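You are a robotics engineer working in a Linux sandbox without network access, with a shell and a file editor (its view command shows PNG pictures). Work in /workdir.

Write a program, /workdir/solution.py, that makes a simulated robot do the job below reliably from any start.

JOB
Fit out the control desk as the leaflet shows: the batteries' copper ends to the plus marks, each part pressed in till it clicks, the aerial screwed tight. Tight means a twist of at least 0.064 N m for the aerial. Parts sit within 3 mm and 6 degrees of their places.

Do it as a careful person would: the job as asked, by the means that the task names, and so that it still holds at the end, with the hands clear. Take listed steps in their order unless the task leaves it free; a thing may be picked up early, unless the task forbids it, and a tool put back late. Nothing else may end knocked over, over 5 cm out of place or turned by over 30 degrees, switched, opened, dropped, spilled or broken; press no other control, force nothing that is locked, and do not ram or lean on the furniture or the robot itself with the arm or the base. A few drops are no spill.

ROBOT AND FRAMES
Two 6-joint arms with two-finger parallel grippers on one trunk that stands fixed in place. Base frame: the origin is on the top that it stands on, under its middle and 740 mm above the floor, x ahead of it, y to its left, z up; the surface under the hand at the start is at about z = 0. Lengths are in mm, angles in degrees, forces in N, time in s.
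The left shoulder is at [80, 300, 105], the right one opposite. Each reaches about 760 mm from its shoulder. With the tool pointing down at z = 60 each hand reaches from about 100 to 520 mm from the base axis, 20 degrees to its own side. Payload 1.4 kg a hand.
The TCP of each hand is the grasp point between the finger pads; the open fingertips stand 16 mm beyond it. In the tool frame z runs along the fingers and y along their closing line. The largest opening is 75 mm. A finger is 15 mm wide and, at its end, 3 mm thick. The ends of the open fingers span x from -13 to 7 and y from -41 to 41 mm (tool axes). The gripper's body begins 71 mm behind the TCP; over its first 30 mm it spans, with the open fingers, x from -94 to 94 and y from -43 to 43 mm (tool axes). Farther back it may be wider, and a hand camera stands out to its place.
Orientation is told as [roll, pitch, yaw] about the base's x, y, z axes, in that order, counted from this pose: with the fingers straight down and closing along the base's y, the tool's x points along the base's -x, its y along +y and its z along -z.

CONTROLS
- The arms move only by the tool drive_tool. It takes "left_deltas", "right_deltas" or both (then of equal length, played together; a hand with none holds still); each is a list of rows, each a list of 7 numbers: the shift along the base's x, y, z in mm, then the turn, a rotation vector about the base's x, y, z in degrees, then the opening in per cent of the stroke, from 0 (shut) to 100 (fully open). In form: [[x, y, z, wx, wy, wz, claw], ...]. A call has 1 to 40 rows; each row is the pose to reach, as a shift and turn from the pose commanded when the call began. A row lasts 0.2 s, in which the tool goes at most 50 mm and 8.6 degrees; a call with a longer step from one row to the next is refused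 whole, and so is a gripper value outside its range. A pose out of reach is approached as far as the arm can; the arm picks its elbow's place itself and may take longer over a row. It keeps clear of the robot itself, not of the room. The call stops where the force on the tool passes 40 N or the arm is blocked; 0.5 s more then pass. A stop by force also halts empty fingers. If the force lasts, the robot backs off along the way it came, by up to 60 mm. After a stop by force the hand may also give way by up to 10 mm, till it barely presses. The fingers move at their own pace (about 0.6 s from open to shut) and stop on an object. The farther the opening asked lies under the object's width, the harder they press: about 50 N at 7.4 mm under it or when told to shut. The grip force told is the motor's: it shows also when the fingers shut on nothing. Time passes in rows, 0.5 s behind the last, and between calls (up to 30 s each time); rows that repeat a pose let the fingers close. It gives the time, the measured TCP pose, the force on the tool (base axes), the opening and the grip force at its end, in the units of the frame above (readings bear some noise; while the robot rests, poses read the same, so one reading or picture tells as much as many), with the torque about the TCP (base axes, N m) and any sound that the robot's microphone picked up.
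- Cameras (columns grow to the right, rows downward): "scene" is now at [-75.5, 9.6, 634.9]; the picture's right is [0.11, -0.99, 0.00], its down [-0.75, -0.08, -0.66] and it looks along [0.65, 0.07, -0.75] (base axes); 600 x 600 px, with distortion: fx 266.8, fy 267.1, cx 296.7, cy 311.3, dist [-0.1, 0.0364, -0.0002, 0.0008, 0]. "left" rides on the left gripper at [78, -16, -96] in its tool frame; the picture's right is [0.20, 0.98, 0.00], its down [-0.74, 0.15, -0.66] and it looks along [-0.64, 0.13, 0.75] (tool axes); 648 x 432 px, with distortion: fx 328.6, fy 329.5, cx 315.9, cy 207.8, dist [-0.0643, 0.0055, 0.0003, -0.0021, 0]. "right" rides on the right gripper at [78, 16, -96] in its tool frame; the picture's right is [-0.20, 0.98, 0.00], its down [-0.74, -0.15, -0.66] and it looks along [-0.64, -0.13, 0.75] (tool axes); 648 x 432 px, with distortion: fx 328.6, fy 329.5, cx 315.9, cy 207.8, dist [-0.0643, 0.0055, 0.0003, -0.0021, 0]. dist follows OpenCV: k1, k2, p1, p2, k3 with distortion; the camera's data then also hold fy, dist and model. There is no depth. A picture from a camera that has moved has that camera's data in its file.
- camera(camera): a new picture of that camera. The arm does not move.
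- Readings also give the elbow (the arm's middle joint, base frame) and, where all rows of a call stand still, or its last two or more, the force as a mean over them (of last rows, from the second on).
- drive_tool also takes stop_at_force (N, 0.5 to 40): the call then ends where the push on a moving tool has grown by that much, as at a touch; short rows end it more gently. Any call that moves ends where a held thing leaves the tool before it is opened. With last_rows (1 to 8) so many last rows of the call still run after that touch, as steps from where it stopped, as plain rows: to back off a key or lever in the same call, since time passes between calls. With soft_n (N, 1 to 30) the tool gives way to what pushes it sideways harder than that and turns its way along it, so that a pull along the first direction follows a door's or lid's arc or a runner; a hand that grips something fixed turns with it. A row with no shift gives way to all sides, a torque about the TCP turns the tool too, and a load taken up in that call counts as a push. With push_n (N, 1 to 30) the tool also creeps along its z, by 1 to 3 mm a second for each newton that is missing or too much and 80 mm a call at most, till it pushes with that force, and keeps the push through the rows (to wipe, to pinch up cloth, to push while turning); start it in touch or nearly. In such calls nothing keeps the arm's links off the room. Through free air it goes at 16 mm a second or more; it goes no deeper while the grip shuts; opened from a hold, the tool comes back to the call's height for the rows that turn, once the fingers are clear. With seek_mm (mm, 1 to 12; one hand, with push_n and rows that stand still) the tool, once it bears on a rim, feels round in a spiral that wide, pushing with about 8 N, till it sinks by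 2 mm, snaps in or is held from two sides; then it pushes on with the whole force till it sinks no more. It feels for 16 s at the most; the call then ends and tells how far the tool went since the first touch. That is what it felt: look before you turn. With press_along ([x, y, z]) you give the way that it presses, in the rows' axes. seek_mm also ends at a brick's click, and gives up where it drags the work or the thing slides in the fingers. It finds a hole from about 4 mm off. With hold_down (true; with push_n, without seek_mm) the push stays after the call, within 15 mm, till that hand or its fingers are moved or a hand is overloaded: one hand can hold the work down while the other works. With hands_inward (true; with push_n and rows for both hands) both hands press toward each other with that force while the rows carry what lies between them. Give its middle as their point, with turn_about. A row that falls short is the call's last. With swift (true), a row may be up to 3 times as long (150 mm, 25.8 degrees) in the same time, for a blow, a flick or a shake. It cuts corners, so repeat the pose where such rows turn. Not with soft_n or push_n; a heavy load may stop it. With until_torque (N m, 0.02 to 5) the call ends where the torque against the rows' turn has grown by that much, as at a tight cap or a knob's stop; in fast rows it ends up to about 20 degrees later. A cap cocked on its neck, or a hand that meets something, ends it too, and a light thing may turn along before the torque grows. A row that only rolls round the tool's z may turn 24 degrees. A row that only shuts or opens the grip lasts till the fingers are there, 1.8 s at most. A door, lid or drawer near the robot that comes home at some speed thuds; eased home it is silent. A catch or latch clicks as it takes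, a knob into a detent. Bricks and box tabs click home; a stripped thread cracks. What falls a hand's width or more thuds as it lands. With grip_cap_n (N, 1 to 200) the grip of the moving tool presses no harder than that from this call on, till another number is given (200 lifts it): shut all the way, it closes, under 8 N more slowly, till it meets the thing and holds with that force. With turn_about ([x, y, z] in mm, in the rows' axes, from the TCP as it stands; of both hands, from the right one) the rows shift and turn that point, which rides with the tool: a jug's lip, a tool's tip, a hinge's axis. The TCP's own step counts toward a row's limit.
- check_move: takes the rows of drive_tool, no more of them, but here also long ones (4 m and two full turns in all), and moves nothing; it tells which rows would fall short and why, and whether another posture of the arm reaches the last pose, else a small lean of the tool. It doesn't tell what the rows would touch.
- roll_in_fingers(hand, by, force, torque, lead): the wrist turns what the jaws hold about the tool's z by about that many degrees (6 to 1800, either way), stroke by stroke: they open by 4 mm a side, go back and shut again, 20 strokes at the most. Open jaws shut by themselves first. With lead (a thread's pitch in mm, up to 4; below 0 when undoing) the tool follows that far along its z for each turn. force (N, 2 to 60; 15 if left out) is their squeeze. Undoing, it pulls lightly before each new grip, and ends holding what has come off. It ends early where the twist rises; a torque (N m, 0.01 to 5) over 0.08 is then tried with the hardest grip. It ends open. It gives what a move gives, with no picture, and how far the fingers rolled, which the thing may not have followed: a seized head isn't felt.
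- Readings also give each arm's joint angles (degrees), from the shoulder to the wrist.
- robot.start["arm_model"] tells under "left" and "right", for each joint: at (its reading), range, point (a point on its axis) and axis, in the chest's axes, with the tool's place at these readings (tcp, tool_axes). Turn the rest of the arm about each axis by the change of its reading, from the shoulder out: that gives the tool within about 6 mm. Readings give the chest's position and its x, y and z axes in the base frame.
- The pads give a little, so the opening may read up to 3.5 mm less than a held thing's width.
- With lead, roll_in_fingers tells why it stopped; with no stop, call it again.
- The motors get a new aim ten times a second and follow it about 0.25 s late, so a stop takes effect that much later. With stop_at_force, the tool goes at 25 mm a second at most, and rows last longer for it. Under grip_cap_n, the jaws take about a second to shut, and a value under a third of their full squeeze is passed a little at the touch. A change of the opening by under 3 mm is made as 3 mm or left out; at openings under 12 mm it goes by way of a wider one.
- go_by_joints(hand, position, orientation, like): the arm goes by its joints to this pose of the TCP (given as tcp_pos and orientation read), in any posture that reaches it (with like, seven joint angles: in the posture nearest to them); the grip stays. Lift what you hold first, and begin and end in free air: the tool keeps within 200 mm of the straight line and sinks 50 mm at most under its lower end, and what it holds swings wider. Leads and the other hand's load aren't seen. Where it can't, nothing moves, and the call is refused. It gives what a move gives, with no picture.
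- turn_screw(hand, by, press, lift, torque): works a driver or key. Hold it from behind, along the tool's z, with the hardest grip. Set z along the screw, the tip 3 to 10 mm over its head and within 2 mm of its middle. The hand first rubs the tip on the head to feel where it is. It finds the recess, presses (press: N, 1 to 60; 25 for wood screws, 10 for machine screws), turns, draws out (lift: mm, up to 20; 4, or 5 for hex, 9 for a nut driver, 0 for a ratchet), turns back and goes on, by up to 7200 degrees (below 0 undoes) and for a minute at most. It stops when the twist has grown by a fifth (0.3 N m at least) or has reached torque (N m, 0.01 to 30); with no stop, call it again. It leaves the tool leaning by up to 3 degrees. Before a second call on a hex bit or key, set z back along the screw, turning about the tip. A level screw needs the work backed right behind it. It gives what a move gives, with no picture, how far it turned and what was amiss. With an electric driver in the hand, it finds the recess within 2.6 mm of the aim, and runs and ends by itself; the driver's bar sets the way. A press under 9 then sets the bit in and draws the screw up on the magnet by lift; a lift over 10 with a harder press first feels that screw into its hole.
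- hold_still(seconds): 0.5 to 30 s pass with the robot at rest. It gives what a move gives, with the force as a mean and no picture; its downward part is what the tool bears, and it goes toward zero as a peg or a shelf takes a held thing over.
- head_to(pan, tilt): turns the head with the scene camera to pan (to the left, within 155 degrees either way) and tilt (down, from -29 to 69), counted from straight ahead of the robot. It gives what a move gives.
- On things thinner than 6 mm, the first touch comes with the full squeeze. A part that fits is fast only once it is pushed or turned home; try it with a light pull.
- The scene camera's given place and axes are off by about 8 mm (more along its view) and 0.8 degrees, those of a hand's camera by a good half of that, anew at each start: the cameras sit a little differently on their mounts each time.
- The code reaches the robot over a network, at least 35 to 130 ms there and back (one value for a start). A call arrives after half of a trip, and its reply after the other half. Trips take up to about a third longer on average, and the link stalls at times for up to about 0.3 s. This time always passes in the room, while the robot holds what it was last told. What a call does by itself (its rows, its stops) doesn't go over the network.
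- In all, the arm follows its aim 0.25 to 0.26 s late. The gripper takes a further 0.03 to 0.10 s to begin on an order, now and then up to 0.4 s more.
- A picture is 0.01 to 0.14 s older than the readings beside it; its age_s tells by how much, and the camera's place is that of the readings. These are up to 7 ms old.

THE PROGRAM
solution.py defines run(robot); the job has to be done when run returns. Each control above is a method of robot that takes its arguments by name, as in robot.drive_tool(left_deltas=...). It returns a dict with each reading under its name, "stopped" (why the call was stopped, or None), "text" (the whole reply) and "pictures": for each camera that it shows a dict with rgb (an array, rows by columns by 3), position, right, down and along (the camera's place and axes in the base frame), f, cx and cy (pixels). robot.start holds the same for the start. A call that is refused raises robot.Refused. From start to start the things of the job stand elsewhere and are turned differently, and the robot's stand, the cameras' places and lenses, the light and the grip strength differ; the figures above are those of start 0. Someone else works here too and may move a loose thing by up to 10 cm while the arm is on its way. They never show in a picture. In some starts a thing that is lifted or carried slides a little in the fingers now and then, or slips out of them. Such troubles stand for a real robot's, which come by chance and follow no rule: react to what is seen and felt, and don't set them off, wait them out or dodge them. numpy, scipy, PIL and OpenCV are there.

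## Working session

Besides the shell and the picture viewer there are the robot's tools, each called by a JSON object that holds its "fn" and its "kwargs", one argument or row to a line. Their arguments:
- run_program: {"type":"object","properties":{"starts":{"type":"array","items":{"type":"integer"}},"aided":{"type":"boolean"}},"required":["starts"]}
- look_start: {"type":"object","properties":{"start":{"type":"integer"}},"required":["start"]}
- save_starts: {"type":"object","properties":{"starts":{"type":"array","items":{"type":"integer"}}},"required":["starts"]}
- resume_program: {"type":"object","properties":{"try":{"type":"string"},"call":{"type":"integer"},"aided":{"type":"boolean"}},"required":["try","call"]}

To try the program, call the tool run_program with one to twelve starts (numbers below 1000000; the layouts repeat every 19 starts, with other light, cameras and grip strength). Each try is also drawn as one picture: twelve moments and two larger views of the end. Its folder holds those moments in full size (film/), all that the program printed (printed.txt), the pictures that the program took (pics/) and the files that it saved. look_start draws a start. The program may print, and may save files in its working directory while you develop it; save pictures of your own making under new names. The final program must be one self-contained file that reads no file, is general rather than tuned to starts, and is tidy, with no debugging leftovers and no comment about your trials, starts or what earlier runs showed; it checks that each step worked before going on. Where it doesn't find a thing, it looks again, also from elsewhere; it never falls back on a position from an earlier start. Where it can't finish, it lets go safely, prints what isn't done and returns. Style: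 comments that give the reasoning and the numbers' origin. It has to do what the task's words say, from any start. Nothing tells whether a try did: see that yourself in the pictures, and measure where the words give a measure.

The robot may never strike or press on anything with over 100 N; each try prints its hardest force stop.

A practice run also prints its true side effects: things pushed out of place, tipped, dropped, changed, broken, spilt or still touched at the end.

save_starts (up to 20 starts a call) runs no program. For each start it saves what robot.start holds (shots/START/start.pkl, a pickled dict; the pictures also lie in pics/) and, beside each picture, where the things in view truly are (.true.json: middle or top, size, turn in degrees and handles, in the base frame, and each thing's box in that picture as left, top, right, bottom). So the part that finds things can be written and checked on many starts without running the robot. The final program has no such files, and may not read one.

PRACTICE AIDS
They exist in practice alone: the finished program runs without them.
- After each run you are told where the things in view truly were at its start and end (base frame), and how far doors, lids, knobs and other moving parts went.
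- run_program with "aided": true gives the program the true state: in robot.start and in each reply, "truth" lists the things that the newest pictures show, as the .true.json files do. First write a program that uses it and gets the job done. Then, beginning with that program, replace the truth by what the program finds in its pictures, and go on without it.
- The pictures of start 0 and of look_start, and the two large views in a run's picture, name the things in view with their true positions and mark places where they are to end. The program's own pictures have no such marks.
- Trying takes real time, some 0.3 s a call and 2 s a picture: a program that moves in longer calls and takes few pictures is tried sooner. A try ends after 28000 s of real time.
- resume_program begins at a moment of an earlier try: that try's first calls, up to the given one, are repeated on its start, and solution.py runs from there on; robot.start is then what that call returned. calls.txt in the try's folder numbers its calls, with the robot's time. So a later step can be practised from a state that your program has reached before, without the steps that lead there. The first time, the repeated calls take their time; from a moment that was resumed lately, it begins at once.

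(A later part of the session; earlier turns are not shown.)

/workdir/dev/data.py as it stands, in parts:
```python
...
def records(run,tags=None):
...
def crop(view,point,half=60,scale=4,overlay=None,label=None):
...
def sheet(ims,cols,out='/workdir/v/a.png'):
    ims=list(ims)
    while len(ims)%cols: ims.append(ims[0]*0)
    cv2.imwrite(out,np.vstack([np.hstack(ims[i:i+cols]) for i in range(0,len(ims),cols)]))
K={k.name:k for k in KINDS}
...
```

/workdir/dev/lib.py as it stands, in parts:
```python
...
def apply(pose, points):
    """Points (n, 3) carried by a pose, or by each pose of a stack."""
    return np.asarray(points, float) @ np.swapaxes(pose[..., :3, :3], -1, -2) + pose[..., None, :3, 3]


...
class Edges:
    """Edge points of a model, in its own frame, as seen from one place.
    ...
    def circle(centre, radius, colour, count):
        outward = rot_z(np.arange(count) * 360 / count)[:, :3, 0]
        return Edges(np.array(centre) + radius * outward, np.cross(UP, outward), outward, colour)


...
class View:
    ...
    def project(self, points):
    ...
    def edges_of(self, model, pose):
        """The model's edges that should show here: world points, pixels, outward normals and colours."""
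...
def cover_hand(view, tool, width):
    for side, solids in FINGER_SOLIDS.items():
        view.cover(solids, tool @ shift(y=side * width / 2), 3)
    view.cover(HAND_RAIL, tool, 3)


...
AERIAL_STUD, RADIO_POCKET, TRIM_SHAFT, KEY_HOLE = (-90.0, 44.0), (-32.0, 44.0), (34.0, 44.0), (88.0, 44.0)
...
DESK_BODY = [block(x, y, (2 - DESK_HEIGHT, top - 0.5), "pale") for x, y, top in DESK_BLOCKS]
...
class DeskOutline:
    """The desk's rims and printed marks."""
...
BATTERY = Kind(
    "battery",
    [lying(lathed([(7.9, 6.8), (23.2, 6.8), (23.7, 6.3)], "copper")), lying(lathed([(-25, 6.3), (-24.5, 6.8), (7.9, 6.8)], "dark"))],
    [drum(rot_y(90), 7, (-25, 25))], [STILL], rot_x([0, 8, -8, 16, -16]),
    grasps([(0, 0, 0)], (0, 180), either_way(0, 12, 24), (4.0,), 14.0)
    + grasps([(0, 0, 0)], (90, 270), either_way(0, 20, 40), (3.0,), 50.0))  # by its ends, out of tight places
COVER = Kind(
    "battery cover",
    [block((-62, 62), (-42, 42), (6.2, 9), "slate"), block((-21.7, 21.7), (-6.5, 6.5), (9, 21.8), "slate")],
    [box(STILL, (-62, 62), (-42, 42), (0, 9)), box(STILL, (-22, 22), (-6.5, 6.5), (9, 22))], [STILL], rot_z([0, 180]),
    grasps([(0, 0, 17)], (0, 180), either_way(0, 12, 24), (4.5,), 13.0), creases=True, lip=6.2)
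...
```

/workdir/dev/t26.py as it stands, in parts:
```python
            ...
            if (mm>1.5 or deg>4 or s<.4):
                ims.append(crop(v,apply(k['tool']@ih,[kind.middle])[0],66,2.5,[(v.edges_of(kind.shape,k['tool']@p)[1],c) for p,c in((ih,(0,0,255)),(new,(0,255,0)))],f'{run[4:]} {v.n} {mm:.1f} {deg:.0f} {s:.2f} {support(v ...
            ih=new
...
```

{"fn": "run_program", "kwargs": {
  "starts": [37,22,23],
  "aided": true
}}

```text
start 37: the program ran to its end; ended at 431 s after 271 calls; force stops 0; side effects: none; picture: runs/017_start37/film.png
truly, at the start (base frame, mm): control desk middle [325.0, -58.0, 35.0], turned -90.0 degrees; battery middle [107.0, 151.0, 7.0], turned -59.0 degrees; battery middle [251.0, 147.0, 16.0], turned 90.0 degrees; battery middle [367.0, 92.0, 16.0], turned 170.0 degrees; battery middle [369.0, 153.0, 16.0], turned -117.0 degrees; battery cover middle [389.0, -281.0, 20.0], turned -87.0 degrees; radio module middle [296.0, -305.0, 22.0], turned 110.0 degrees; trim knob middle [230.0, -276.0, 19.0], turned -13.0 degrees; arming plug middle [217.0, -338.0, 18.0], turned -83.0 degrees; joystick module middle [440.0, 93.0, 25.0], turned 54.0 degrees; joystick module middle [279.0, -243.0, 37.0], turned -102.0 degrees; aerial middle [346.0, 220.0, 55.0], turned -90.0 degrees; duster middle [281.0, 464.0, 18.0], its own corners [[375.0, 516.0, 5.0], [372.0, 429.0, 10.0], [190.0, 457.0, 1.0], [243.0, 550.0, 1.0]], 25% lying open; radio board middle [315.0, -58.0, 12.0], turned -90.0 degrees; teal t-shirt middle [293.0, -561.0, 32.0], its own corners (two of the hem, then the upper outer ends) [[214.0, -565.0, 1.0], [286.0, -557.0, 1.0], [342.0, -659.0, 1.0], [238.0, -484.0, 1.0]], the middle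 of its top edge [377.0, -583.0, 5.0], 21% lying open; control desk leaflet middle [605.0, -52.0, 133.0], turned -93.0 degrees
truly, at the end (base frame, mm): control desk middle [325.0, -58.0, 35.0], turned -90.0 degrees; battery middle [107.0, 151.0, 7.0], turned -59.0 degrees; battery middle [251.0, 147.0, 16.0], turned 90.0 degrees; battery middle [367.0, 92.0, 16.0], turned 170.0 degrees; battery middle [370.0, 153.0, 16.0], turned -117.0 degrees; battery cover middle [389.0, -280.0, 20.0], turned -87.0 degrees; radio module middle [296.0, -305.0, 22.0], turned 110.0 degrees; trim knob middle [230.0, -276.0, 19.0], turned -13.0 degrees; arming plug middle [217.0, -338.0, 18.0], turned -83.0 degrees; joystick module middle [440.0, 93.0, 25.0], turned 53.0 degrees; joystick module middle [279.0, -243.0, 37.0], turned -102.0 degrees; aerial middle [369.0, 32.0, 96.0], turned 15.0 degrees; radio board middle [315.0, -58.0, 12.0], turned -90.0 degrees; control desk leaflet middle [605.0, -52.0, 133.0], turned -93.0 degrees; teal t-shirt middle [293.0, -561.0, 32.0], its own corners (two of the hem, then the upper outer ends) [[214.0, -565.0, 1.0], [286.0, -557.0, 1.0], [342.0, -659.0, 1.0], [238.0, -484.0, 1.0]], the middle of its top edge [377.0, -583.0, 5.0], 21% lying open; duster middle [281.0, 464.0, 18.0], its own corners [[375.0, 516.0, 5.0], [372.0, 429.0, 10.0], [190.0, 457.0, 1.0], [243.0, 550.0, 1.0]], 25% lying open
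aerial: the aerial doesn't go onto its stud
[] 1347.2518597506487
True 430.9

start 22: the program ran to its end; ended at 324 s after 176 calls; force stops 0; side effects: none; picture: runs/017_start22/film.png
truly, at the start (base frame, mm): control desk middle [259.0, -52.0, 35.0], turned 17.0 degrees; battery middle [123.0, 172.0, 16.0], turned 41.0 degrees; battery middle [190.0, 145.0, 16.0], turned 34.0 degrees; battery middle [309.0, 145.0, 16.0], turned 179.0 degrees; battery middle [385.0, 110.0, 16.0], turned -43.0 degrees; battery cover middle [345.0, -232.0, 20.0], turned -87.0 degrees; radio module middle [263.0, -272.0, 22.0], turned -4.0 degrees; trim knob middle [165.0, -194.0, 19.0], turned 101.0 degrees; arming plug middle [162.0, -260.0, 28.0], turned -90.0 degrees; joystick module middle [387.0, 183.0, 25.0], turned 99.0 degrees; joystick module middle [226.0, -196.0, 25.0], turned 33.0 degrees; aerial middle [300.0, 268.0, 55.0], turned -90.0 degrees; control desk leaflet middle [536.0, 50.0, 133.0], turned -89.0 degrees; teal t-shirt middle [243.0, -511.0, 32.0], its own corners (two of the hem, then the upper outer ends) [[164.0, -515.0, 1.0], [236.0, -507.0, 1.0], [292.0, -609.0, 1.0], [188.0, -434.0, 1.0]], the middle of its top edge [327.0, -533.0, 5.0], 21% lying open; duster middle [231.0, 514.0, 18.0], its own corners [[325.0, 566.0, 5.0], [322.0, 479.0, 10.0], [140.0, 507.0, 1.0], [193.0, 600.0, 1.0]], 25% lying open; radio board middle [270.0, -10.0, 12.0], turned -90.0 degrees
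truly, at the end (base frame, mm): control desk middle [259.0, -51.0, 35.0], turned 16.0 degrees; battery middle [123.0, 172.0, 16.0], turned 41.0 degrees; battery middle [190.0, 145.0, 16.0], turned 34.0 degrees; battery middle [309.0, 145.0, 16.0], turned 179.0 degrees; battery middle [385.0, 110.0, 16.0], turned -43.0 degrees; battery cover middle [345.0, -232.0, 20.0], turned -87.0 degrees; radio module middle [263.0, -272.0, 22.0], turned -5.0 degrees; trim knob middle [165.0, -194.0, 19.0], turned 101.0 degrees; arming plug middle [162.0, -260.0, 28.0], turned -90.0 degrees; joystick module middle [387.0, 183.0, 25.0], turned 100.0 degrees; joystick module middle [226.0, -196.0, 25.0], turned 33.0 degrees; aerial middle [161.0, -33.0, 96.0], turned -49.0 degrees; radio board middle [270.0, -10.0, 12.0], turned -90.0 degrees; control desk leaflet middle [536.0, 50.0, 133.0], turned -89.0 degrees; teal t-shirt middle [243.0, -511.0, 32.0], its own corners (two of the hem, then the upper outer ends) [[164.0, -515.0, 1.0], [236.0, -507.0, 1.0], [292.0, -609.0, 1.0], [188.0, -434.0, 1.0]], the middle of its top edge [327.0, -533.0, 5.0], 21% lying open
aerial: no aerial is found that can be taken
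[] 1394.8048107148236
True 323.9

start 23: the program ran to its end; ended at 536 s after 280 calls; force stops 0; side effects: none; picture: runs/017_start23/film.png
truly, at the start (base frame, mm): control desk middle [318.0, -34.0, 35.0], turned -100.0 degrees; battery middle [104.0, 148.0, 7.0], turned -78.0 degrees; battery middle [272.0, 308.0, 7.0], turned 154.0 degrees; battery middle [277.0, 149.0, 16.0], turned -76.0 degrees; battery middle [347.0, 145.0, 16.0], turned -90.0 degrees; battery cover middle [394.0, -378.0, 19.0], turned 82.0 degrees; radio module middle [257.0, -271.0, 22.0], turned -73.0 degrees; trim knob middle [308.0, -311.0, 19.0], turned -164.0 degrees; arming plug middle [212.0, -310.0, 28.0], turned -90.0 degrees; joystick module middle [415.0, 135.0, 37.0], turned -82.0 degrees; joystick module middle [308.0, -229.0, 25.0], turned 104.0 degrees; aerial middle [350.0, 218.0, 55.0], turned -90.0 degrees; duster middle [281.0, 464.0, 18.0], its own corners [[375.0, 516.0, 5.0], [372.0, 429.0, 10.0], [190.0, 457.0, 1.0], [243.0, 550.0, 1.0]], 25% lying open; radio board middle [320.0, -60.0, 12.0], turned -90.0 degrees; teal t-shirt middle [293.0, -561.0, 32.0], its own corners (two of the hem, then the upper outer ends) [[214.0, -565.0, 1.0], [286.0, -557.0, 1.0], [342.0, -659.0, 1.0], [238.0, -484.0, 1.0]], the middle of its top edge [377.0, -583.0, 5.0], 21% lying open; control desk leaflet middle [597.0, -45.0, 133.0], turned -92.0 degrees
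truly, at the end (base frame, mm): control desk middle [318.0, -33.0, 35.0], turned -100.0 degrees; battery middle [104.0, 148.0, 7.0], turned -78.0 degrees; battery middle [272.0, 308.0, 7.0], turned 154.0 degrees; battery middle [278.0, 150.0, 16.0], turned -76.0 degrees; battery middle [347.0, 145.0, 16.0], turned -90.0 degrees; battery cover middle [394.0, -379.0, 19.0], turned 82.0 degrees; radio module middle [257.0, -271.0, 22.0], turned -73.0 degrees; trim knob middle [308.0, -311.0, 19.0], turned -164.0 degrees; arming plug middle [212.0, -310.0, 28.0], turned -90.0 degrees; joystick module middle [415.0, 135.0, 37.0], turned -82.0 degrees; joystick module middle [308.0, -229.0, 25.0], turned 104.0 degrees; aerial middle [377.0, 48.0, 96.0], turned 152.0 degrees; radio board middle [320.0, -60.0, 12.0], turned -90.0 degrees; control desk leaflet middle [597.0, -45.0, 133.0], turned -92.0 degrees; teal t-shirt middle [293.0, -561.0, 32.0], its own corners (two of the hem, then the upper outer ends) [[214.0, -565.0, 1.0], [286.0, -557.0, 1.0], [342.0, -659.0, 1.0], [238.0, -484.0, 1.0]], the middle of its top edge [377.0, -583.0, 5.0], 21% lying open; duster middle [281.0, 464.0, 18.0], its own corners [[375.0, 516.0, 5.0], [372.0, 429.0, 10.0], [190.0, 457.0, 1.0], [243.0, 550.0, 1.0]], 25% lying open
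[] 1740.7241698025784
aerial: the aerial doesn't come tight as it should
[] 3077.8141058364195
True 536.0
```

```bash
cd /workdir; for s in 37 22 23; do echo == $s; grep "SURVEY\|stroke\|touch\|seated\|SETB\|hover\|PLAN" runs/017_start$s/dev.txt | grep -v "^  #" | awk '/stroke/{gsub(/[][]/," "); printf "%d(%d,w%s) ",$2,$7,$13; next} {print}' | cut -c1-900; echo; done
```

```text
== 37
SURVEY [3.1 3.5 2.9 3.4] [0, 0, 0, 0, 0, 0, 0] [303.9 -62.5] -0.07
PLAN aerial [340.1 217.   55.1] left 0 10.23 False
   hover aerial [336.3 215.4  55.1] moved [4.1 3.9] cost 0.51 score 0.99 rise -1.0
   touch [-3.4  1.6  9.7  0.4 -0.9  0.1] of 8 z 96.67
   touch [-1.3  0.6  9.8  0.1  0.  -0.1] of 8 z 96.72
   touch [ 0.2  0.6  9.9  0.2 -0.1  0.2] of 8 z 96.81
   touch [-0.9 -0.4  9.7  0.4  0.2  0.1] of 8 z 96.63
   touch [-0.3 -0.8  9.8  0.1 -0.2 -0.1] of 8 z 96.69
   touch [ 1.1 -1.2  9.8  0.2 -0.4 -0. ] of 8 z 96.78
   touch [-0.4 -1.3  9.7  0.1 -0.4  0. ] of 8 z 96.66
   touch [-2.5 -0.3  9.7  0.2  0.  -0.2] of 8 z 96.62
SETBACK the aerial doesn't go onto its stud
PLAN aerial [174.4  78.9  55.1] left 0 10.23 False
   hover aerial [175.1  77.1  55. ] moved [2.  2.6] cost 0.35 score 0.76 rise 0.54
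   touch [-3.3  1.6  6.8  0.4 -0.3  0.2] of 8 z 95.59
   touch [ 0.4  1.6  1.8  0.  -0.4  0.2] of 8 z 90.55
   seated [ 0.2  1.   2.   2.7 -0.2  0.1] 0.69 0.65
159(30,w13.0) 159(50,w12.8) 159(60,w12.8) 159(30,w12.8) 159(30,w13.0) 159(40,w13.0) 128(-70,w13.0) 4(-100,w13.0) 6(-80,w13.0) 6(-90,w13.0) 61(120,w13.0) 61(210,w12.6) 60(380,w12.3) 60(360,w12.3)    seated [-0.   0.2 -0.   0.   0.4  0.1] 0.66 0.69

== 22
SURVEY [3.2 3.3 3.3 3.4] [0, 0, 0, 0, 0, 0, 0] [256.  -17.4] -0.4
SETBACK no aerial is found that can be taken
PLAN aerial [293.9 266.   55.1] left 0 5.29 False
   hover aerial [294.  266.9  55.2] moved [1.1 5.7] cost 0.77 score 0.85 rise -4.06
   touch [-0.8  3.7  4.8 -0.8  0.2  0.1] of 8 z 94.77
   touch [ 2.2  2.  -1.8  3.  -3.5  0.3] of 8 z 90.25
   seated [ 0.4  0.7  1.5  0.4 -0.5  0. ] 0.73 0.66
111(30,w13.0) 111(40,w13.0) 111(30,w13.0) 111(-10,w13.0) 111(40,w13.0) 111(30,w13.0) 111(10,w12.7) 111(70,w13.0) 111(50,w13.0) 100(-50,w13.0) 6(-70,w13.0) 17(-30,w13.0) 17(-30,w13.0) 62(70,w13.0) 62(130,w12.7) 62(240,w12.7) 61(160,w12.7)    seated [-0.1  0.2 -3.1 -0.1  0.1  0. ] 0.6 0.72

== 23
SURVEY [3.4 3.8 3.3 3. ] [0, 0, 0, 0, 0, 0, 0] [313.5 -59. ] -0.32
PLAN aerial [344.  217.6  55. ] left 0 10.9 False
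   hover aerial [342.  216.8  55.2] moved [1.9 6. ] cost 0.89 score 0.98 rise -3.22
   touch [ 1.9 -2.3  8.5  0.   0.1 -0.4] of 8 z 95.7
   touch [-1.1 -1.6  1.4  0.8 -2.2  0.1] of 8 z 91.61
   seated [-0.1 -0.8  4.1 -0.7  0.2 -0. ] 0.77 0.54
159(70,w12.8) 159(30,w12.8) 159(30,w12.8) 159(50,w12.8) 159(20,w12.8) 159(0,w12.8) 159(120,w12.8) 159(110,w12.8) 9(-90,w12.8) 23(-60,w12.8) 65(-80,w12.8) 8(-50,w12.8) 159(120,w13.0) 159(70,w12.8) 9(-100,w12.8) 30(-90,w12.8)    seated [ 0.4  0.4  1.2  1.3 -0.1  0. ] 0.77 0.65
SETBACK the aerial doesn't come tight as it should
158(80,w12.8) 159(50,w12.8) 28(-50,w12.8) 117(-70,w12.8) 12(-110,w12.8) 159(80,w13.0) 9(-110,w12.8) 23(-30,w12.8) 80(-90,w12.8) 158(90,w12.8) 159(70,w12.8) 9(-140,w12.8) 6(-140,w12.8) 5(-140,w12.8) 62(130,w12.8) 62(130,w12.6) 61(260,w12.4) 61(250,w12.4)    seated [ 0.4  0.3  0.2  2.  -0.5  0.1] 0.79 0.65
```

```bash
cd /workdir/dev; cat > t32.py <<'EOF'
# t32.py RUN:n,n : line-up overlays (part green, seat pose magenta, desk cyan)
from data import *
ims=[]
for spec in sys.argv[1:]:
    run,ns=spec.split(':');ns=list(map(int,ns.split(',')))
    for t,k in records(run,['lineup']):
        v=k['view']
        if v.n in ns:
            kind=K[k['kind']];cover_hand(v,k['tool'],k['width']);v.blockers=[(DESK_BODY,k['desk'])];_,px,_,_=v.edges_of(kind.shape,k['pose']);v.blockers=[]
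            o=DeskOutline();o.bay_covered=kind is not BATTERY and kind is not COVER;_,pd,_,_=v.edges_of(o,k['desk'])
            ex=np.concatenate([Edges.circle((*AERIAL_STUD,11),3,'any',12).points,Edges.circle((*KEY_HOLE,0),4.3,'any',16).points,Edges.circle((*TRIM_SHAFT,14),3,'any',12).points])
            ims.append(crop(v,apply(k['pose'],[(0,0,8) if kind is not BATTERY else (0,0,0)])[0],50 if kind is not BATTERY else 80,4 if kind is not BATTERY else 2.5,[(px,(0,255,0)),(pd,(255,255,0)),(v.project(apply(k['desk'],ex)),(255,0,255))],f'{run[4:]} {v.n}'))
sheet(ims,4)
EOF
for r in 017_start37 016_start23 016_start22 016_start27; do echo $r; awk '/ pic /{p=$3} /^PLAN/{printf "\n%s: ",$2} /^   touch/{printf "%s ",p} /SETB/{printf "X "}' ../runs/$r/dev.txt | grep X | head -3; echo; done
```

```text
017_start37
aerial: 16 18 20 22 24 26 28 30 X 

016_start23
battery: X 
arming: 77 79 81 83 85 87 89 X 
aerial: 133 135 X 

016_start22
battery: X 
battery: 28 31 34 36 39 41 44 X 
aerial: 134 136 138 X 

016_start27
battery: 37 39 41 43 45 47 49 X 
aerial: 123 125 X X 
aerial: X 
```

```bash
cd /workdir/dev; python3 t32.py 017_start37:14,19,20,22 016_start23:75,76,77,81 016_start22:27,28,31,36
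```

```text
(no output)
```

View /workdir/v/a.png

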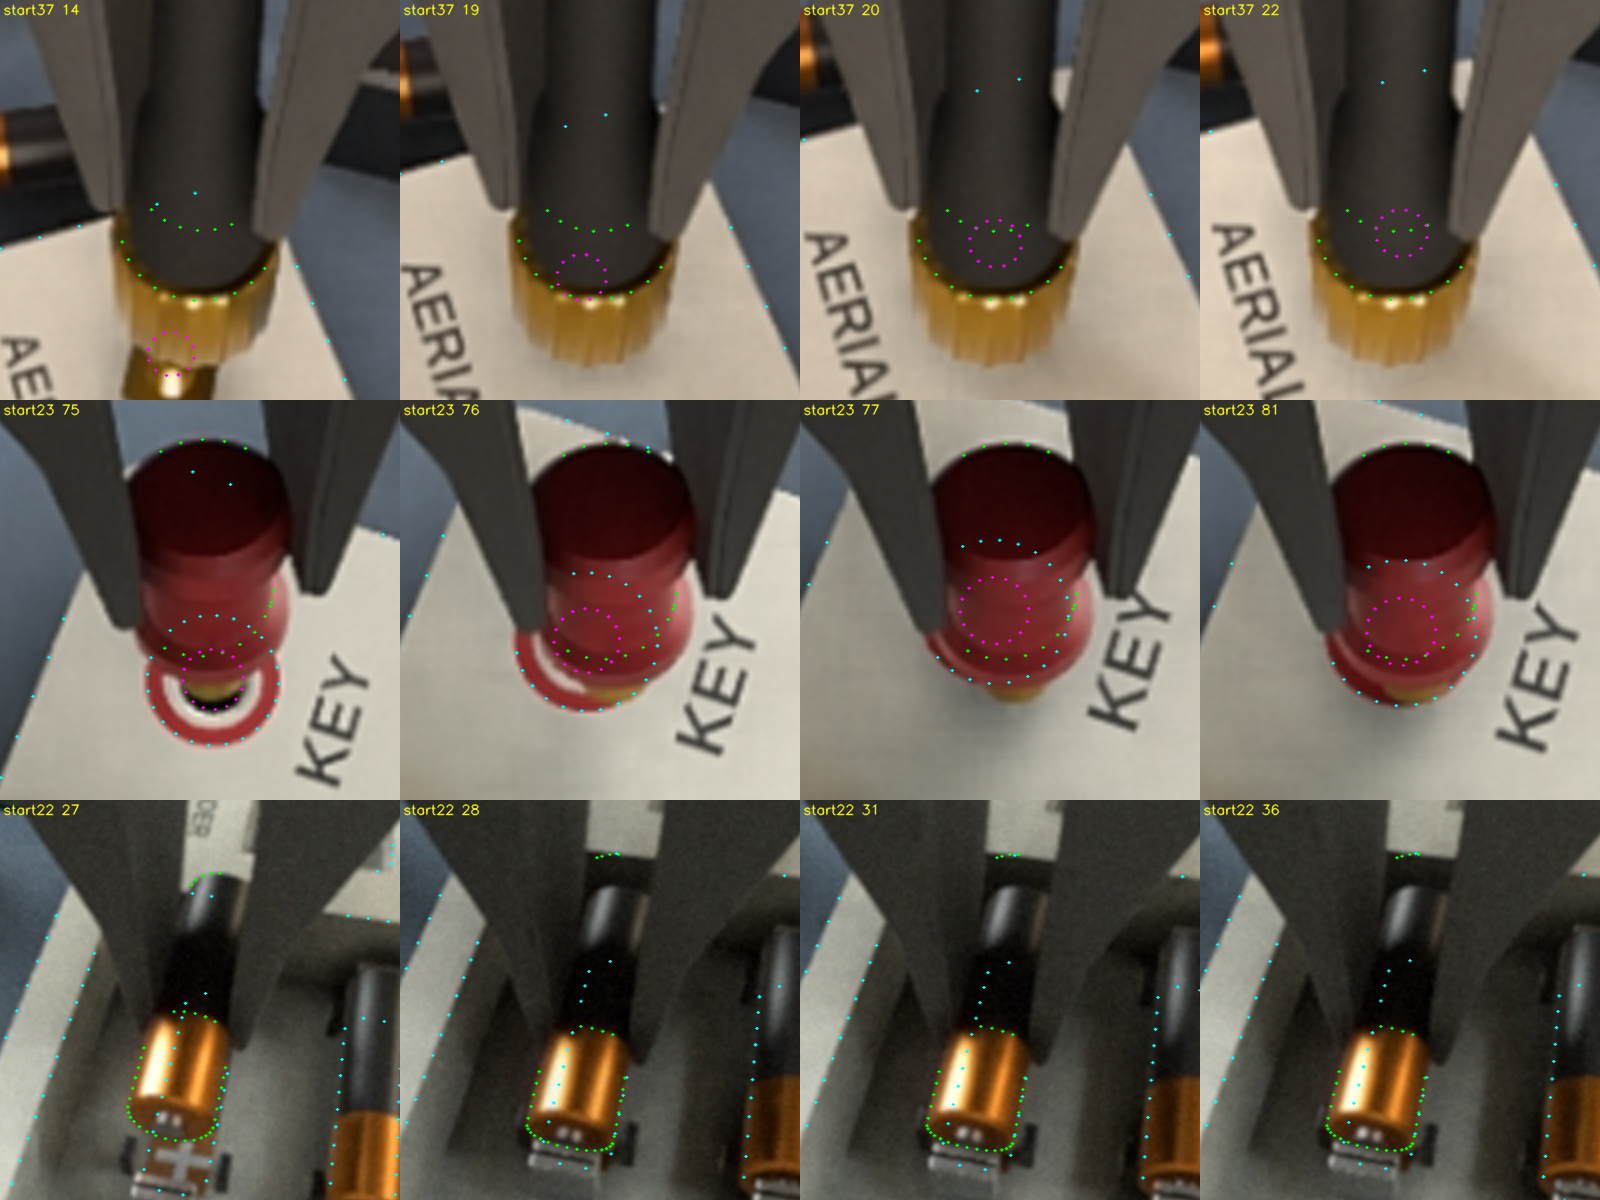

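```bash
cd /workdir; f(){ awk -v a=$2 -v b=$3 '/ pic /{p=$3} p>=a&&p<=b&&/^   (load|hover)/{print p,$0}' runs/$1/dev.txt | cut -c1-110; echo; }; f 017_start37 11 18; f 016_start23 72 78; f 016_start22 24 31; f 016_start27 33 41; cd dev; python3 t27.py 017_start37:13,14,15,16 016_start23:73,74,75,76 016_start27:34,35,36,37
```

```text
12    hover aerial [336.3 215.4  55.1] moved [4.1 3.9] cost 0.51 score 0.99 rise -1.0
13    load [-7.4  1.  -1.2 -1.1 -5.2 -0.1] support 0.45 w 12.3
14    load [0. 0. 0. 0. 0. 0.] support 0.4 w 12.3
15    load [0. 0. 0. 0. 0. 0.] support 0.44 w 12.3
16    load [-0.3 -0.   0.2 -0.1 -0.9 -0. ] support 0.57 w 12.3
17    load [0. 0. 0. 0. 0. 0.] support 0.56 w 12.3
18    load [ 0.   0.  -0.   0.1 -0.1  0. ] support 0.66 w 12.3

73    hover arming plug [ 196.5 -310.4   27.1] moved [2.1 9.9] cost 2.59 score 0.66 rise 2.81
74    load [ -8.2   0.3  -0.5   0.2 -16.7   0. ] support 0.67 w 16.4
75    load [0. 0. 0. 0. 0. 0.] support 0.5 w 16.4
76    load [-0.3  0.   0.1  0.  -0.2  0. ] support 0.54 w 16.4
77    load [0. 0. 0. 0. 0. 0.] support 0.55 w 16.4
78    load [0. 0. 0. 0. 0. 0.] support 0.55 w 16.4

24    hover battery [117.3 173.8  15.8] moved [0.9 0.7] cost 18.43 score 0.91 rise -0.34
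25    load [ 0.8 -0.2 -0.7 -0.   0.8 -0.4] support 0.57 w 12.7
26    load [ 0.1 -0.1  0.1  0.  -0.1 -0.2] support 0.45 w 12.7
27    load [-0.1  0.1 -0.1 -0.   0.1  0.2] support 0.29 w 12.7
28    load [  0.8   0.   -5.2  -0.  -14.1   0. ] support 0.69 w 12.7
29    load [-0.8 -0.   5.2  0.  14.1 -0. ] support 0.49 w 12.7
30    load [ 0.1 -0.1  0.1  0.  -0.1 -0.2] support 0.35 w 12.7
31    load [  0.7   0.2  -5.3  -0.  -14.    0.2] support 0.61 w 12.7

33    hover battery [450.5 226.6  15.8] moved [2. 4.] cost 5.69 score 0.81 rise -1.56
34    load [ 0.8  0.  -0.5 -0.   0.1  0.7] support 0.97 w 12.9
35    load [0. 0. 0. 0. 0. 0.] support 0.75 w 12.9
36    load [0. 0. 0. 0. 0. 0.] support 0.87 w 12.9
37    load [-0.1 -0.1  0.3 -0.  -0.7 -0.1] support 0.76 w 12.9
38    load [ 0.1  0.1 -0.3  0.   0.7  0.1] support 0.73 w 12.6
39    load [-0.1 -0.2  0.   0.  -2.3 -0.1] support 0.75 w 12.6
40    load [-0.1  0.1  0.2 -0.   1.6 -0. ] support 0.68 w 12.6
41    load [ 0.1 -0.1 -0.2  0.  -1.6  0. ] support 0.65 w 12.6
```

View /workdir/v/a.png

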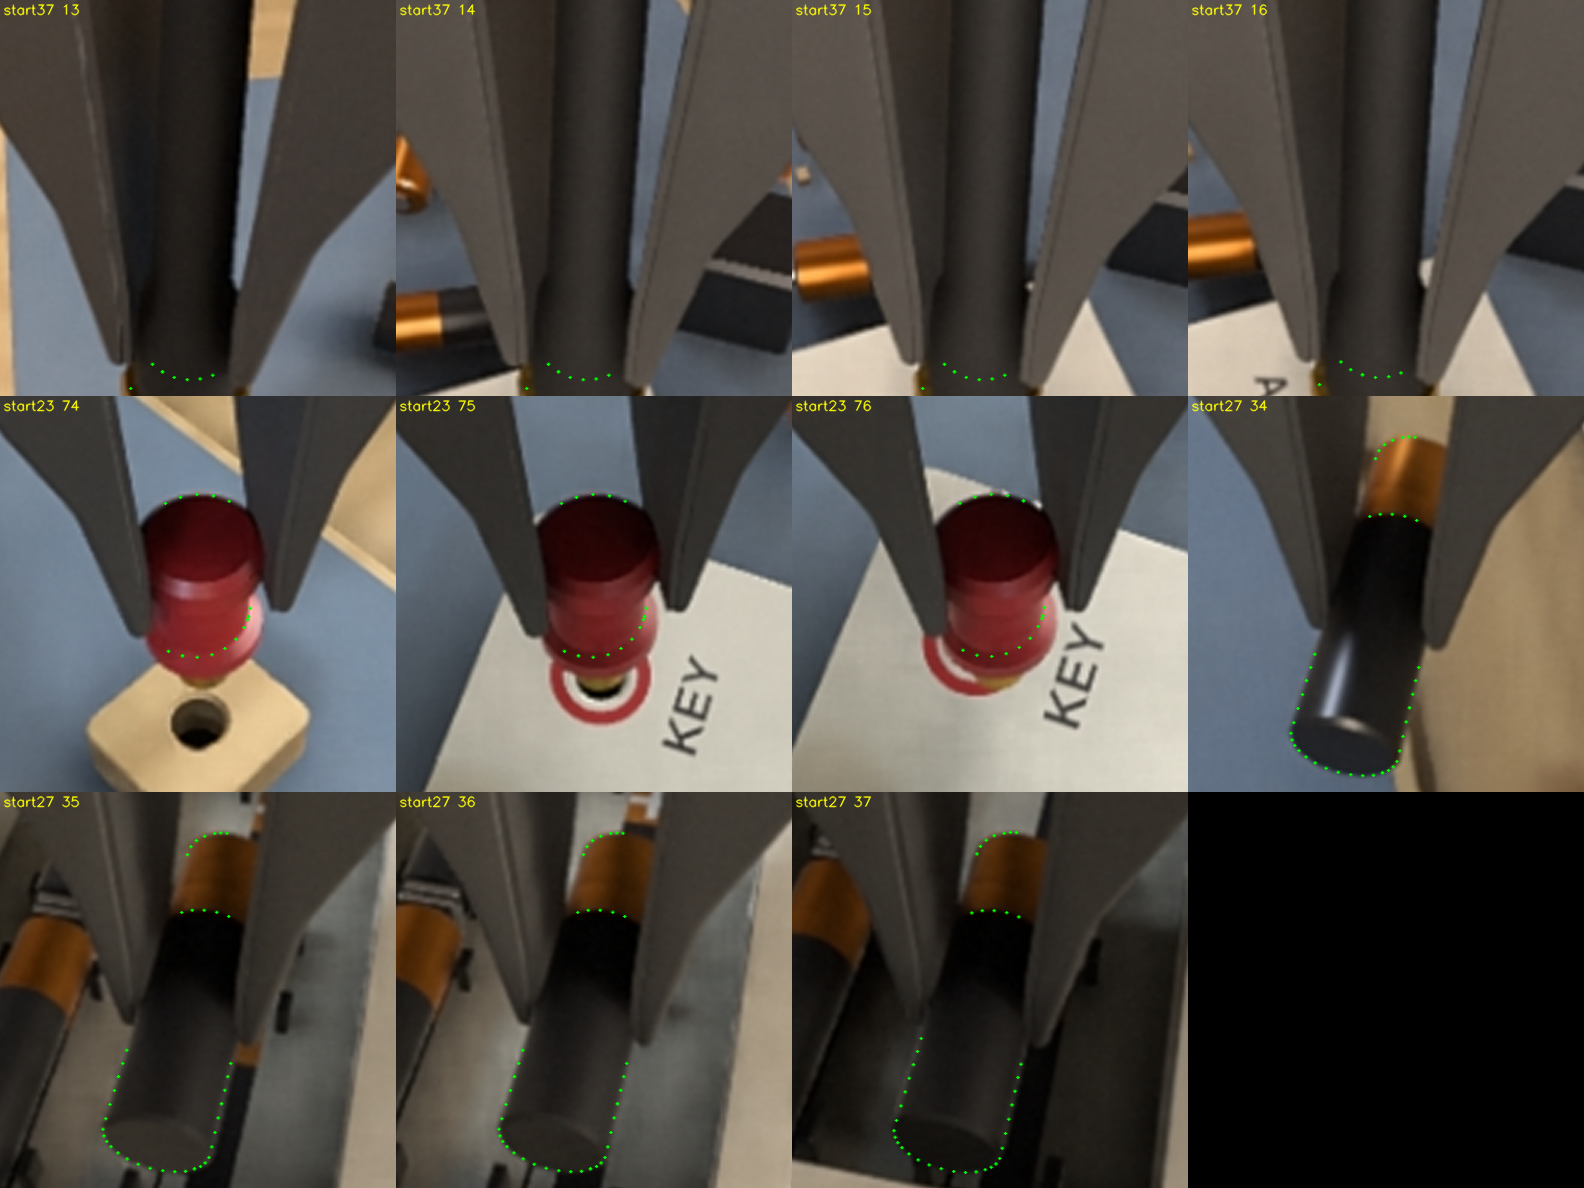

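```bash
cd /workdir/dev; cat > t33.py <<'EOF'
# touches per fit, in the seat's axes: along, across, height (tilt) ; * = led to a click
import sys,re,glob,numpy as np
np.set_printoptions(precision=1,suppress=True)
want=sys.argv[1].split(',')
for f in sorted(sum([glob.glob(f'/workdir/runs/{r}*/dev.txt') for r in sys.argv[2:]],[])):
    yaw=None;kind=None;out=[]
    for l in open(f):
        if l.startswith('scene ['): yaw=np.radians(float(l[7:].split(']')[0].split()[2]))
        if l.startswith('PLAN') or 'SETBACK' in l or 'seated' in l:
            if out and any(w in kind for w in want): print(f.split('/')[3][4:].replace('start',''),kind[:7],' '.join(out),'*' if 'seated' in l else 'X')
            out=[]
            if l.startswith('PLAN'): kind=l[5:l.index('[')]
        if l.startswith('   touch'):
            v=np.array(l.split('[')[1].split(']')[0].split(),float);c,s=np.cos(yaw),np.sin(yaw)
            t=np.hypot(v[3],v[4]);out.append('(%.1f %.1f %.1f%s)'%(c*v[0]+s*v[1],-s*v[0]+c*v[1],v[2],' t%d'%t if t>3 else ''))
EOF
python3 t33.py 'battery ,radio,trim,arming,joy' 016 | grep -v "battery.*cover" | sort -k2,2 -s | cut -c1-170
```

```text
19 arming  (-0.2 1.9 12.4) (-2.2 1.6 11.2) (-2.3 2.1 10.3) (-1.3 1.2 5.3) *
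20 arming  (-1.6 0.6 8.0) *
22 arming  (-0.2 6.3 8.7 t10) (0.1 4.7 5.6 t7) (-0.3 6.3 8.6 t10) (-0.6 -1.1 13.7) (-1.8 -3.7 13.7) (-0.2 0.4 12.3) *
23 arming  (-1.2 -0.6 13.9) (0.7 -0.5 13.8) (1.1 1.1 13.6) (-0.7 0.8 13.9) (1.1 -1.4 14.0) (-0.0 -1.0 13.9) (0.0 0.9 13.7) X
23 arming  (-0.9 -0.8 11.4) *
27 arming  (-0.3 1.2 14.8) (-0.6 -0.9 10.4) *
31 arming  (-1.3 -1.2 15.0) (1.6 -1.6 7.8) *
19 battery (0.7 0.9 6.4) *
19 battery (-0.6 -0.3 4.4) *
19 battery (0.7 0.7 6.1) *
19 battery (0.4 0.4 6.6) *
19 battery (0.5 0.2 1.0) *
20 battery (1.0 0.4 5.4) *
20 battery (1.2 0.2 5.0) *
20 battery (1.3 0.3 4.8 t3) *
20 battery (-0.6 -0.5 11.0) (2.3 2.6 7.9) *
20 battery (0.9 0.1 1.6) *
22 battery (1.2 0.1 3.9) *
22 battery (-0.2 -0.4 11.3) (1.3 0.5 5.2) *
22 battery (1.7 0.0 9.5 t14) (1.7 0.2 10.1 t14) (-1.2 -0.7 10.5) (1.7 0.2 9.8 t13) (-1.1 1.3 10.4) (1.7 0.1 9.3 t13) (-0.4 1.3 10.5) X
22 battery (1.0 -0.8 5.9 t3) *
22 battery (-1.4 0.2 5.0 t10) *
22 battery (-0.3 0.1 0.9) *
23 battery (1.9 0.2 10.8) (-0.6 -0.2 4.0) *
23 battery (-0.3 -0.2 6.6) *
23 battery (-0.4 0.2 4.1) *
23 battery (-0.6 -0.1 10.7) (1.8 -0.8 7.5) *
23 battery (-0.9 0.0 1.2) *
27 battery (-0.1 3.4 6.9) (1.0 0.8 6.4) (1.9 0.7 10.8) (1.0 -0.2 6.7) (1.8 1.0 10.9) (2.1 2.5 10.7) (-0.4 0.1 6.2) *
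27 battery (0.1 -0.4 3.0) *
27 battery (1.6 4.3 8.1) (-0.2 4.8 6.1) (1.3 2.4 6.6) (1.3 6.5 4.8) (0.7 4.6 7.1) (0.6 3.3 6.9) (1.8 5.7 4.9) X
27 battery (-0.4 -0.2 4.5) *
27 battery (1.0 1.7 6.0) *
27 battery (1.2 0.5 2.2) *
31 battery (-1.3 0.6 11.4) (0.4 -0.4 4.4) *
31 battery (-1.3 0.7 11.2) (1.1 -0.1 4.7) *
31 battery (-0.5 0.2 3.7) *
31 battery (-0.8 0.3 3.9) *
31 battery (2.1 -0.6 5.8) (-0.9 -0.5 0.9) *
19 joystic (0.0 0.2 9.3) *
19 joystic (1.2 -0.1 9.6) *
20 joystic (-1.0 0.1 9.0) *
20 joystic (0.2 -0.2 10.3) *
22 joystic (0.7 0.1 9.0) *
22 joystic (1.1 -0.6 8.5) *
23 joystic (-0.2 0.1 9.4) *
23 joystic (1.4 -0.2 10.5) *
27 joystic (-0.5 0.1 6.1) *
27 joystic (-0.9 -0.4 9.2) *
31 joystic (0.1 0.3 9.9) *
31 joystic (0.9 0.1 10.0) *
19 radio m (-0.1 0.2 8.4) *
20 radio m (0.1 -0.3 9.0) *
22 radio m (0.2 0.2 8.5) *
23 radio m (0.1 -0.7 10.2) (-0.3 2.7 13.8) (0.1 -0.8 9.2) *
27 radio m (-0.1 0.4 9.2) *
31 radio m (-0.2 -0.5 10.4 t3) (2.2 2.1 15.1) (-0.3 -2.0 5.3 t4) *
19 trim kn (-0.1 0.7 8.8) *
20 trim kn (0.3 -0.6 6.0) *
22 trim kn (-0.2 -0.6 6.4) *
23 trim kn (-0.2 -0.1 3.8) *
27 trim kn (-0.1 -0.3 0.1) *
31 trim kn (0.0 0.3 0.5) *
```

```bash
cd /workdir; awk '/ pic /{p=$3} p>=35&&p<=41' runs/016_start27/dev.txt | sed 's/ !! stops.*//; s/drive l//; s/ t [0-9.]* / /' | grep -v " pic \|load\|chance" | cut -c1-135 | head -48; cd dev; python3 t32.py 016_start27:36,37,39,43
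```

```text
   desk [-1.1  0.1  0.8 -0.2  0.   0.1] 0.95 191.74
   aim [-0.  0.  0.]
  #164  1r [ 1.  -0.5 -4.4 -0.4 -0.3 -0.3  0. ] [261.9 -60.1  80.5] [-6.4 -1.5  8.5] [ 2.2 -3.   1.4] 12.9
  #165  2r [ 0.7  0.1 -6.5 -0.1 -0.1 -0.1  0. ] [263.5 -60.5  76.7] [-6.7 -1.8  8.4] [-0.3 -1.9  1.1] 12.9
    ease miss [-1.   0.8 -3.4  0.3  0.3  0.2]
   desk [-0.9  0.3  0.4 -0.3  0.2  0.1] 0.97 186.32
  #167  1r [-0.2  0.3 -3.9  0.1  0.2  0.1  0. ] [263.5 -60.1  73. ] [-6.6 -1.7  8.4] [-1.7  0.8  0.2] 12.9
  #168  1r [-0.4  0.3 -4.1  0.   0.2  0.1  0. ] [263.2 -60.4  69.5] [-6.7 -1.8  8.4] [ 1.7 -2.7  0.9] 12.9
  #169  1r [-0.3  0.7 -4.4  0.1  0.4  0.1  0. ] [262.9 -58.7  64.4] [-6.1 -1.4  8.5] [-1.5  1.2 -0.8] 12.9
    ease miss [-0.  -0.8  0.4 -0.4 -0.   0.1]
  #170  1r [ 0.  0. -3.  0.  0.  0.  0.] [263.9 -59.8  63.5] [-6.3 -1.5  8.5] [-0.8 -0.6  0.9] 12.9
  #171  4r [-0.5  7.1 -3.   2.3  0.1 -0.   0. ] [263.6 -54.5  61.3] [-4.9 -1.5  8.5] [-0.7 -0.3  0.4] 12.9
   desk [-1.4  1.2  0.2 -0.1  0.2  0.2] 0.95 174.6
   touch [ 1.   4.5  8.1  1.5 -0.6 -0. ] of 10 z 55.94
  #173  4r [ 0.5 -7.1  8.6 -2.3 -0.1  0.   0. ] [264.  -57.3  65. ] [-5.7 -1.3  8.4] [-0.9  0.7 -1.4] 12.9
  #174  3r [ 2.5  0.5 11.6  0.  -0.5 -0.6  0. ] [267.2 -58.2  76.4] [-6.1 -1.7  8.1] [-0.8  2.1 -0.8] 12.6
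   aim [ 0.8  0.3 -1.7]
  #175  1r [-2.   0.1 -2.7 -0.1  0.5  0.2  0. ] [265.7 -57.6  73.2] [-6.2 -1.2  8.1] [ 2.2 -2.2  1.5] 12.6
  #176  1r [-2.3 -0.2 -2.4 -0.1  0.5  0.3  0. ] [263.8 -57.1  70.7] [-6.  -1.1  8.1] [ 2.5 -4.3  1. ] 12.6
    ease miss [-0.5 -1.   0.2 -0.3  0.3  0.4]
   desk [-2.1 -0.6  1.1 -0.3  0.2  0. ] 0.97 184.54
  #178  1r [-0.5 -1.  -2.3 -0.1 -0.1  0.1  0. ] [262.5 -57.1  67.2] [-5.9 -1.1  8.1] [-2.5  3.1 -0.8] 12.6
  #179  1r [ 0.  -1.7 -1.4 -0.3 -0.2  0.2  0. ] [262.9 -58.5  67.8] [-6.3 -1.   8.5] [-1.1  1.2  0. ] 12.6
  #180  1r [-0.6 -1.4 -3.4 -0.1 -0.3 -0.   0. ] [262.2 -61.   63.8] [-6.9 -1.4  8.4] [ 3.9 -5.4  0.8] 12.6
    ease miss [0.1 0.9 0.3 0.4 0.1 0. ]
  #181  1r [ 0.  0. -3.  0.  0.  0.  0.] [262.6 -61.3  63.1] [-7.  -1.4  8.4] [ 0.4 -1.3  0.4] 12.6
  #182  4r [-0.7  7.6 -5.7  2.5  0.1 -0.   0. ] [260.5 -55.5  59.7] [-5.1 -1.5  8.3] [ 0.6 -0.6  0.2] 12.6
   desk [-2.3 -0.2  0.7 -0.3  0.3 -0. ] 0.94 167.38
   touch [-0.9  4.7  6.1  1.7 -2.2 -0.1] of 10 z 54.24
  #184  4r [ 0.7 -7.6  7.7 -2.5 -0.1  0.   0. ] [261.7 -59.9  61.7] [-6.5 -1.4  8.4] [-0.2  0.3 -1.5] 12.6
  #185  4r [ 2.9  1.7 11.9  0.1 -0.5 -0.7  0. ] [263.9 -60.6  74.4] [-6.8 -1.8  8.2] [-0.9  1.1 -0.9] 12.6
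   aim [ 1.2  0.4 -2.7]
  #186  1r [-0.4  0.9 -2.2  0.   1.3 -0.1  0. ] [263.8 -59.2  75.9] [-7.  -0.9  7.9] [ 2.4 -4.9  0.3] 12.6
  #187  1r [-0.5  0.5 -4.8  0.3  1.7  0.1  0. ] [263.3 -58.6  71.4] [-6.5  0.7  7.9] [-2.2  2.9 -1.1] 12.6
    ease miss [-0.1 -0.2 -1.4  0.1  0.1  0.2]
   desk [-1.7  1.2  0.3 -0.2  0.4  0.2] 0.99 180.49
  #189  1r [ 0.1  0.2 -3.1  0.1 -0.4  0.2  0. ] [263.  -58.1  67.9] [-6.4  0.7  7.9] [ 0.6 -1.7  0.1] 12.6
  #190  1r [ 0.4 -0.  -2.8  0.1 -0.7  0.3  0. ] [264.6 -58.4  64.2] [-6.2  0.   8.5] [ 0.8 -2.1  1.9] 12.6
  #191  1r [-0.7  0.4 -2.4  0.  -0.5  0.   0. ] [263.8 -57.3  61.1] [-6.   0.1  8.4] [ 1.5 -1.1 -1.3] 12.6
    ease miss [-0.1 -0.6  0.7 -0.2 -0.7  0. ]
  #192  1r [ 0.  0. -3.  0.  0.  0.  0.] [262.6 -58.2  59.9] [-6.3 -0.3  8.3] [ 1.9 -2.2  4.2] 12.6
  #193  4r [-0.3  7.2 -4.1  2.3  0.  -0.   0. ] [263.5 -56.3  60.2] [-6.  -0.7  8.3] [ 3.1 -4.3  4.2] 12.6
   desk [-1.6  0.7  0.6 -0.2  0.2  0. ] 0.96 171.98
   touch [ 1.   2.6  6.6  0.6 -1.4  0. ] of 10 z 54.54
  #195  4r [ 0.3 -7.2 11.1 -2.3 -0.   0.   0. ] [262.7 -57.3  63.8] [-6.2 -0.5  8.3] [ 0.5  0.4 -0.1] 12.6
  #196  4r [ 2.1  0.6 13.  -0.4 -0.5 -0.7  0. ] [265.2 -57.6  76.1] [-6.5 -0.9  8. ] [-0.8  0.8 -1.6] 12.6
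   aim [ 1.2  0.4 -2.9]
  #197  1r [-0.6 -0.2 -3.3 -0.   0.8  0.1  0. ] [265.  -56.3  75. ] [-6.6 -0.3  7.8] [-3.9  4.9 -1.8] 12.6
```

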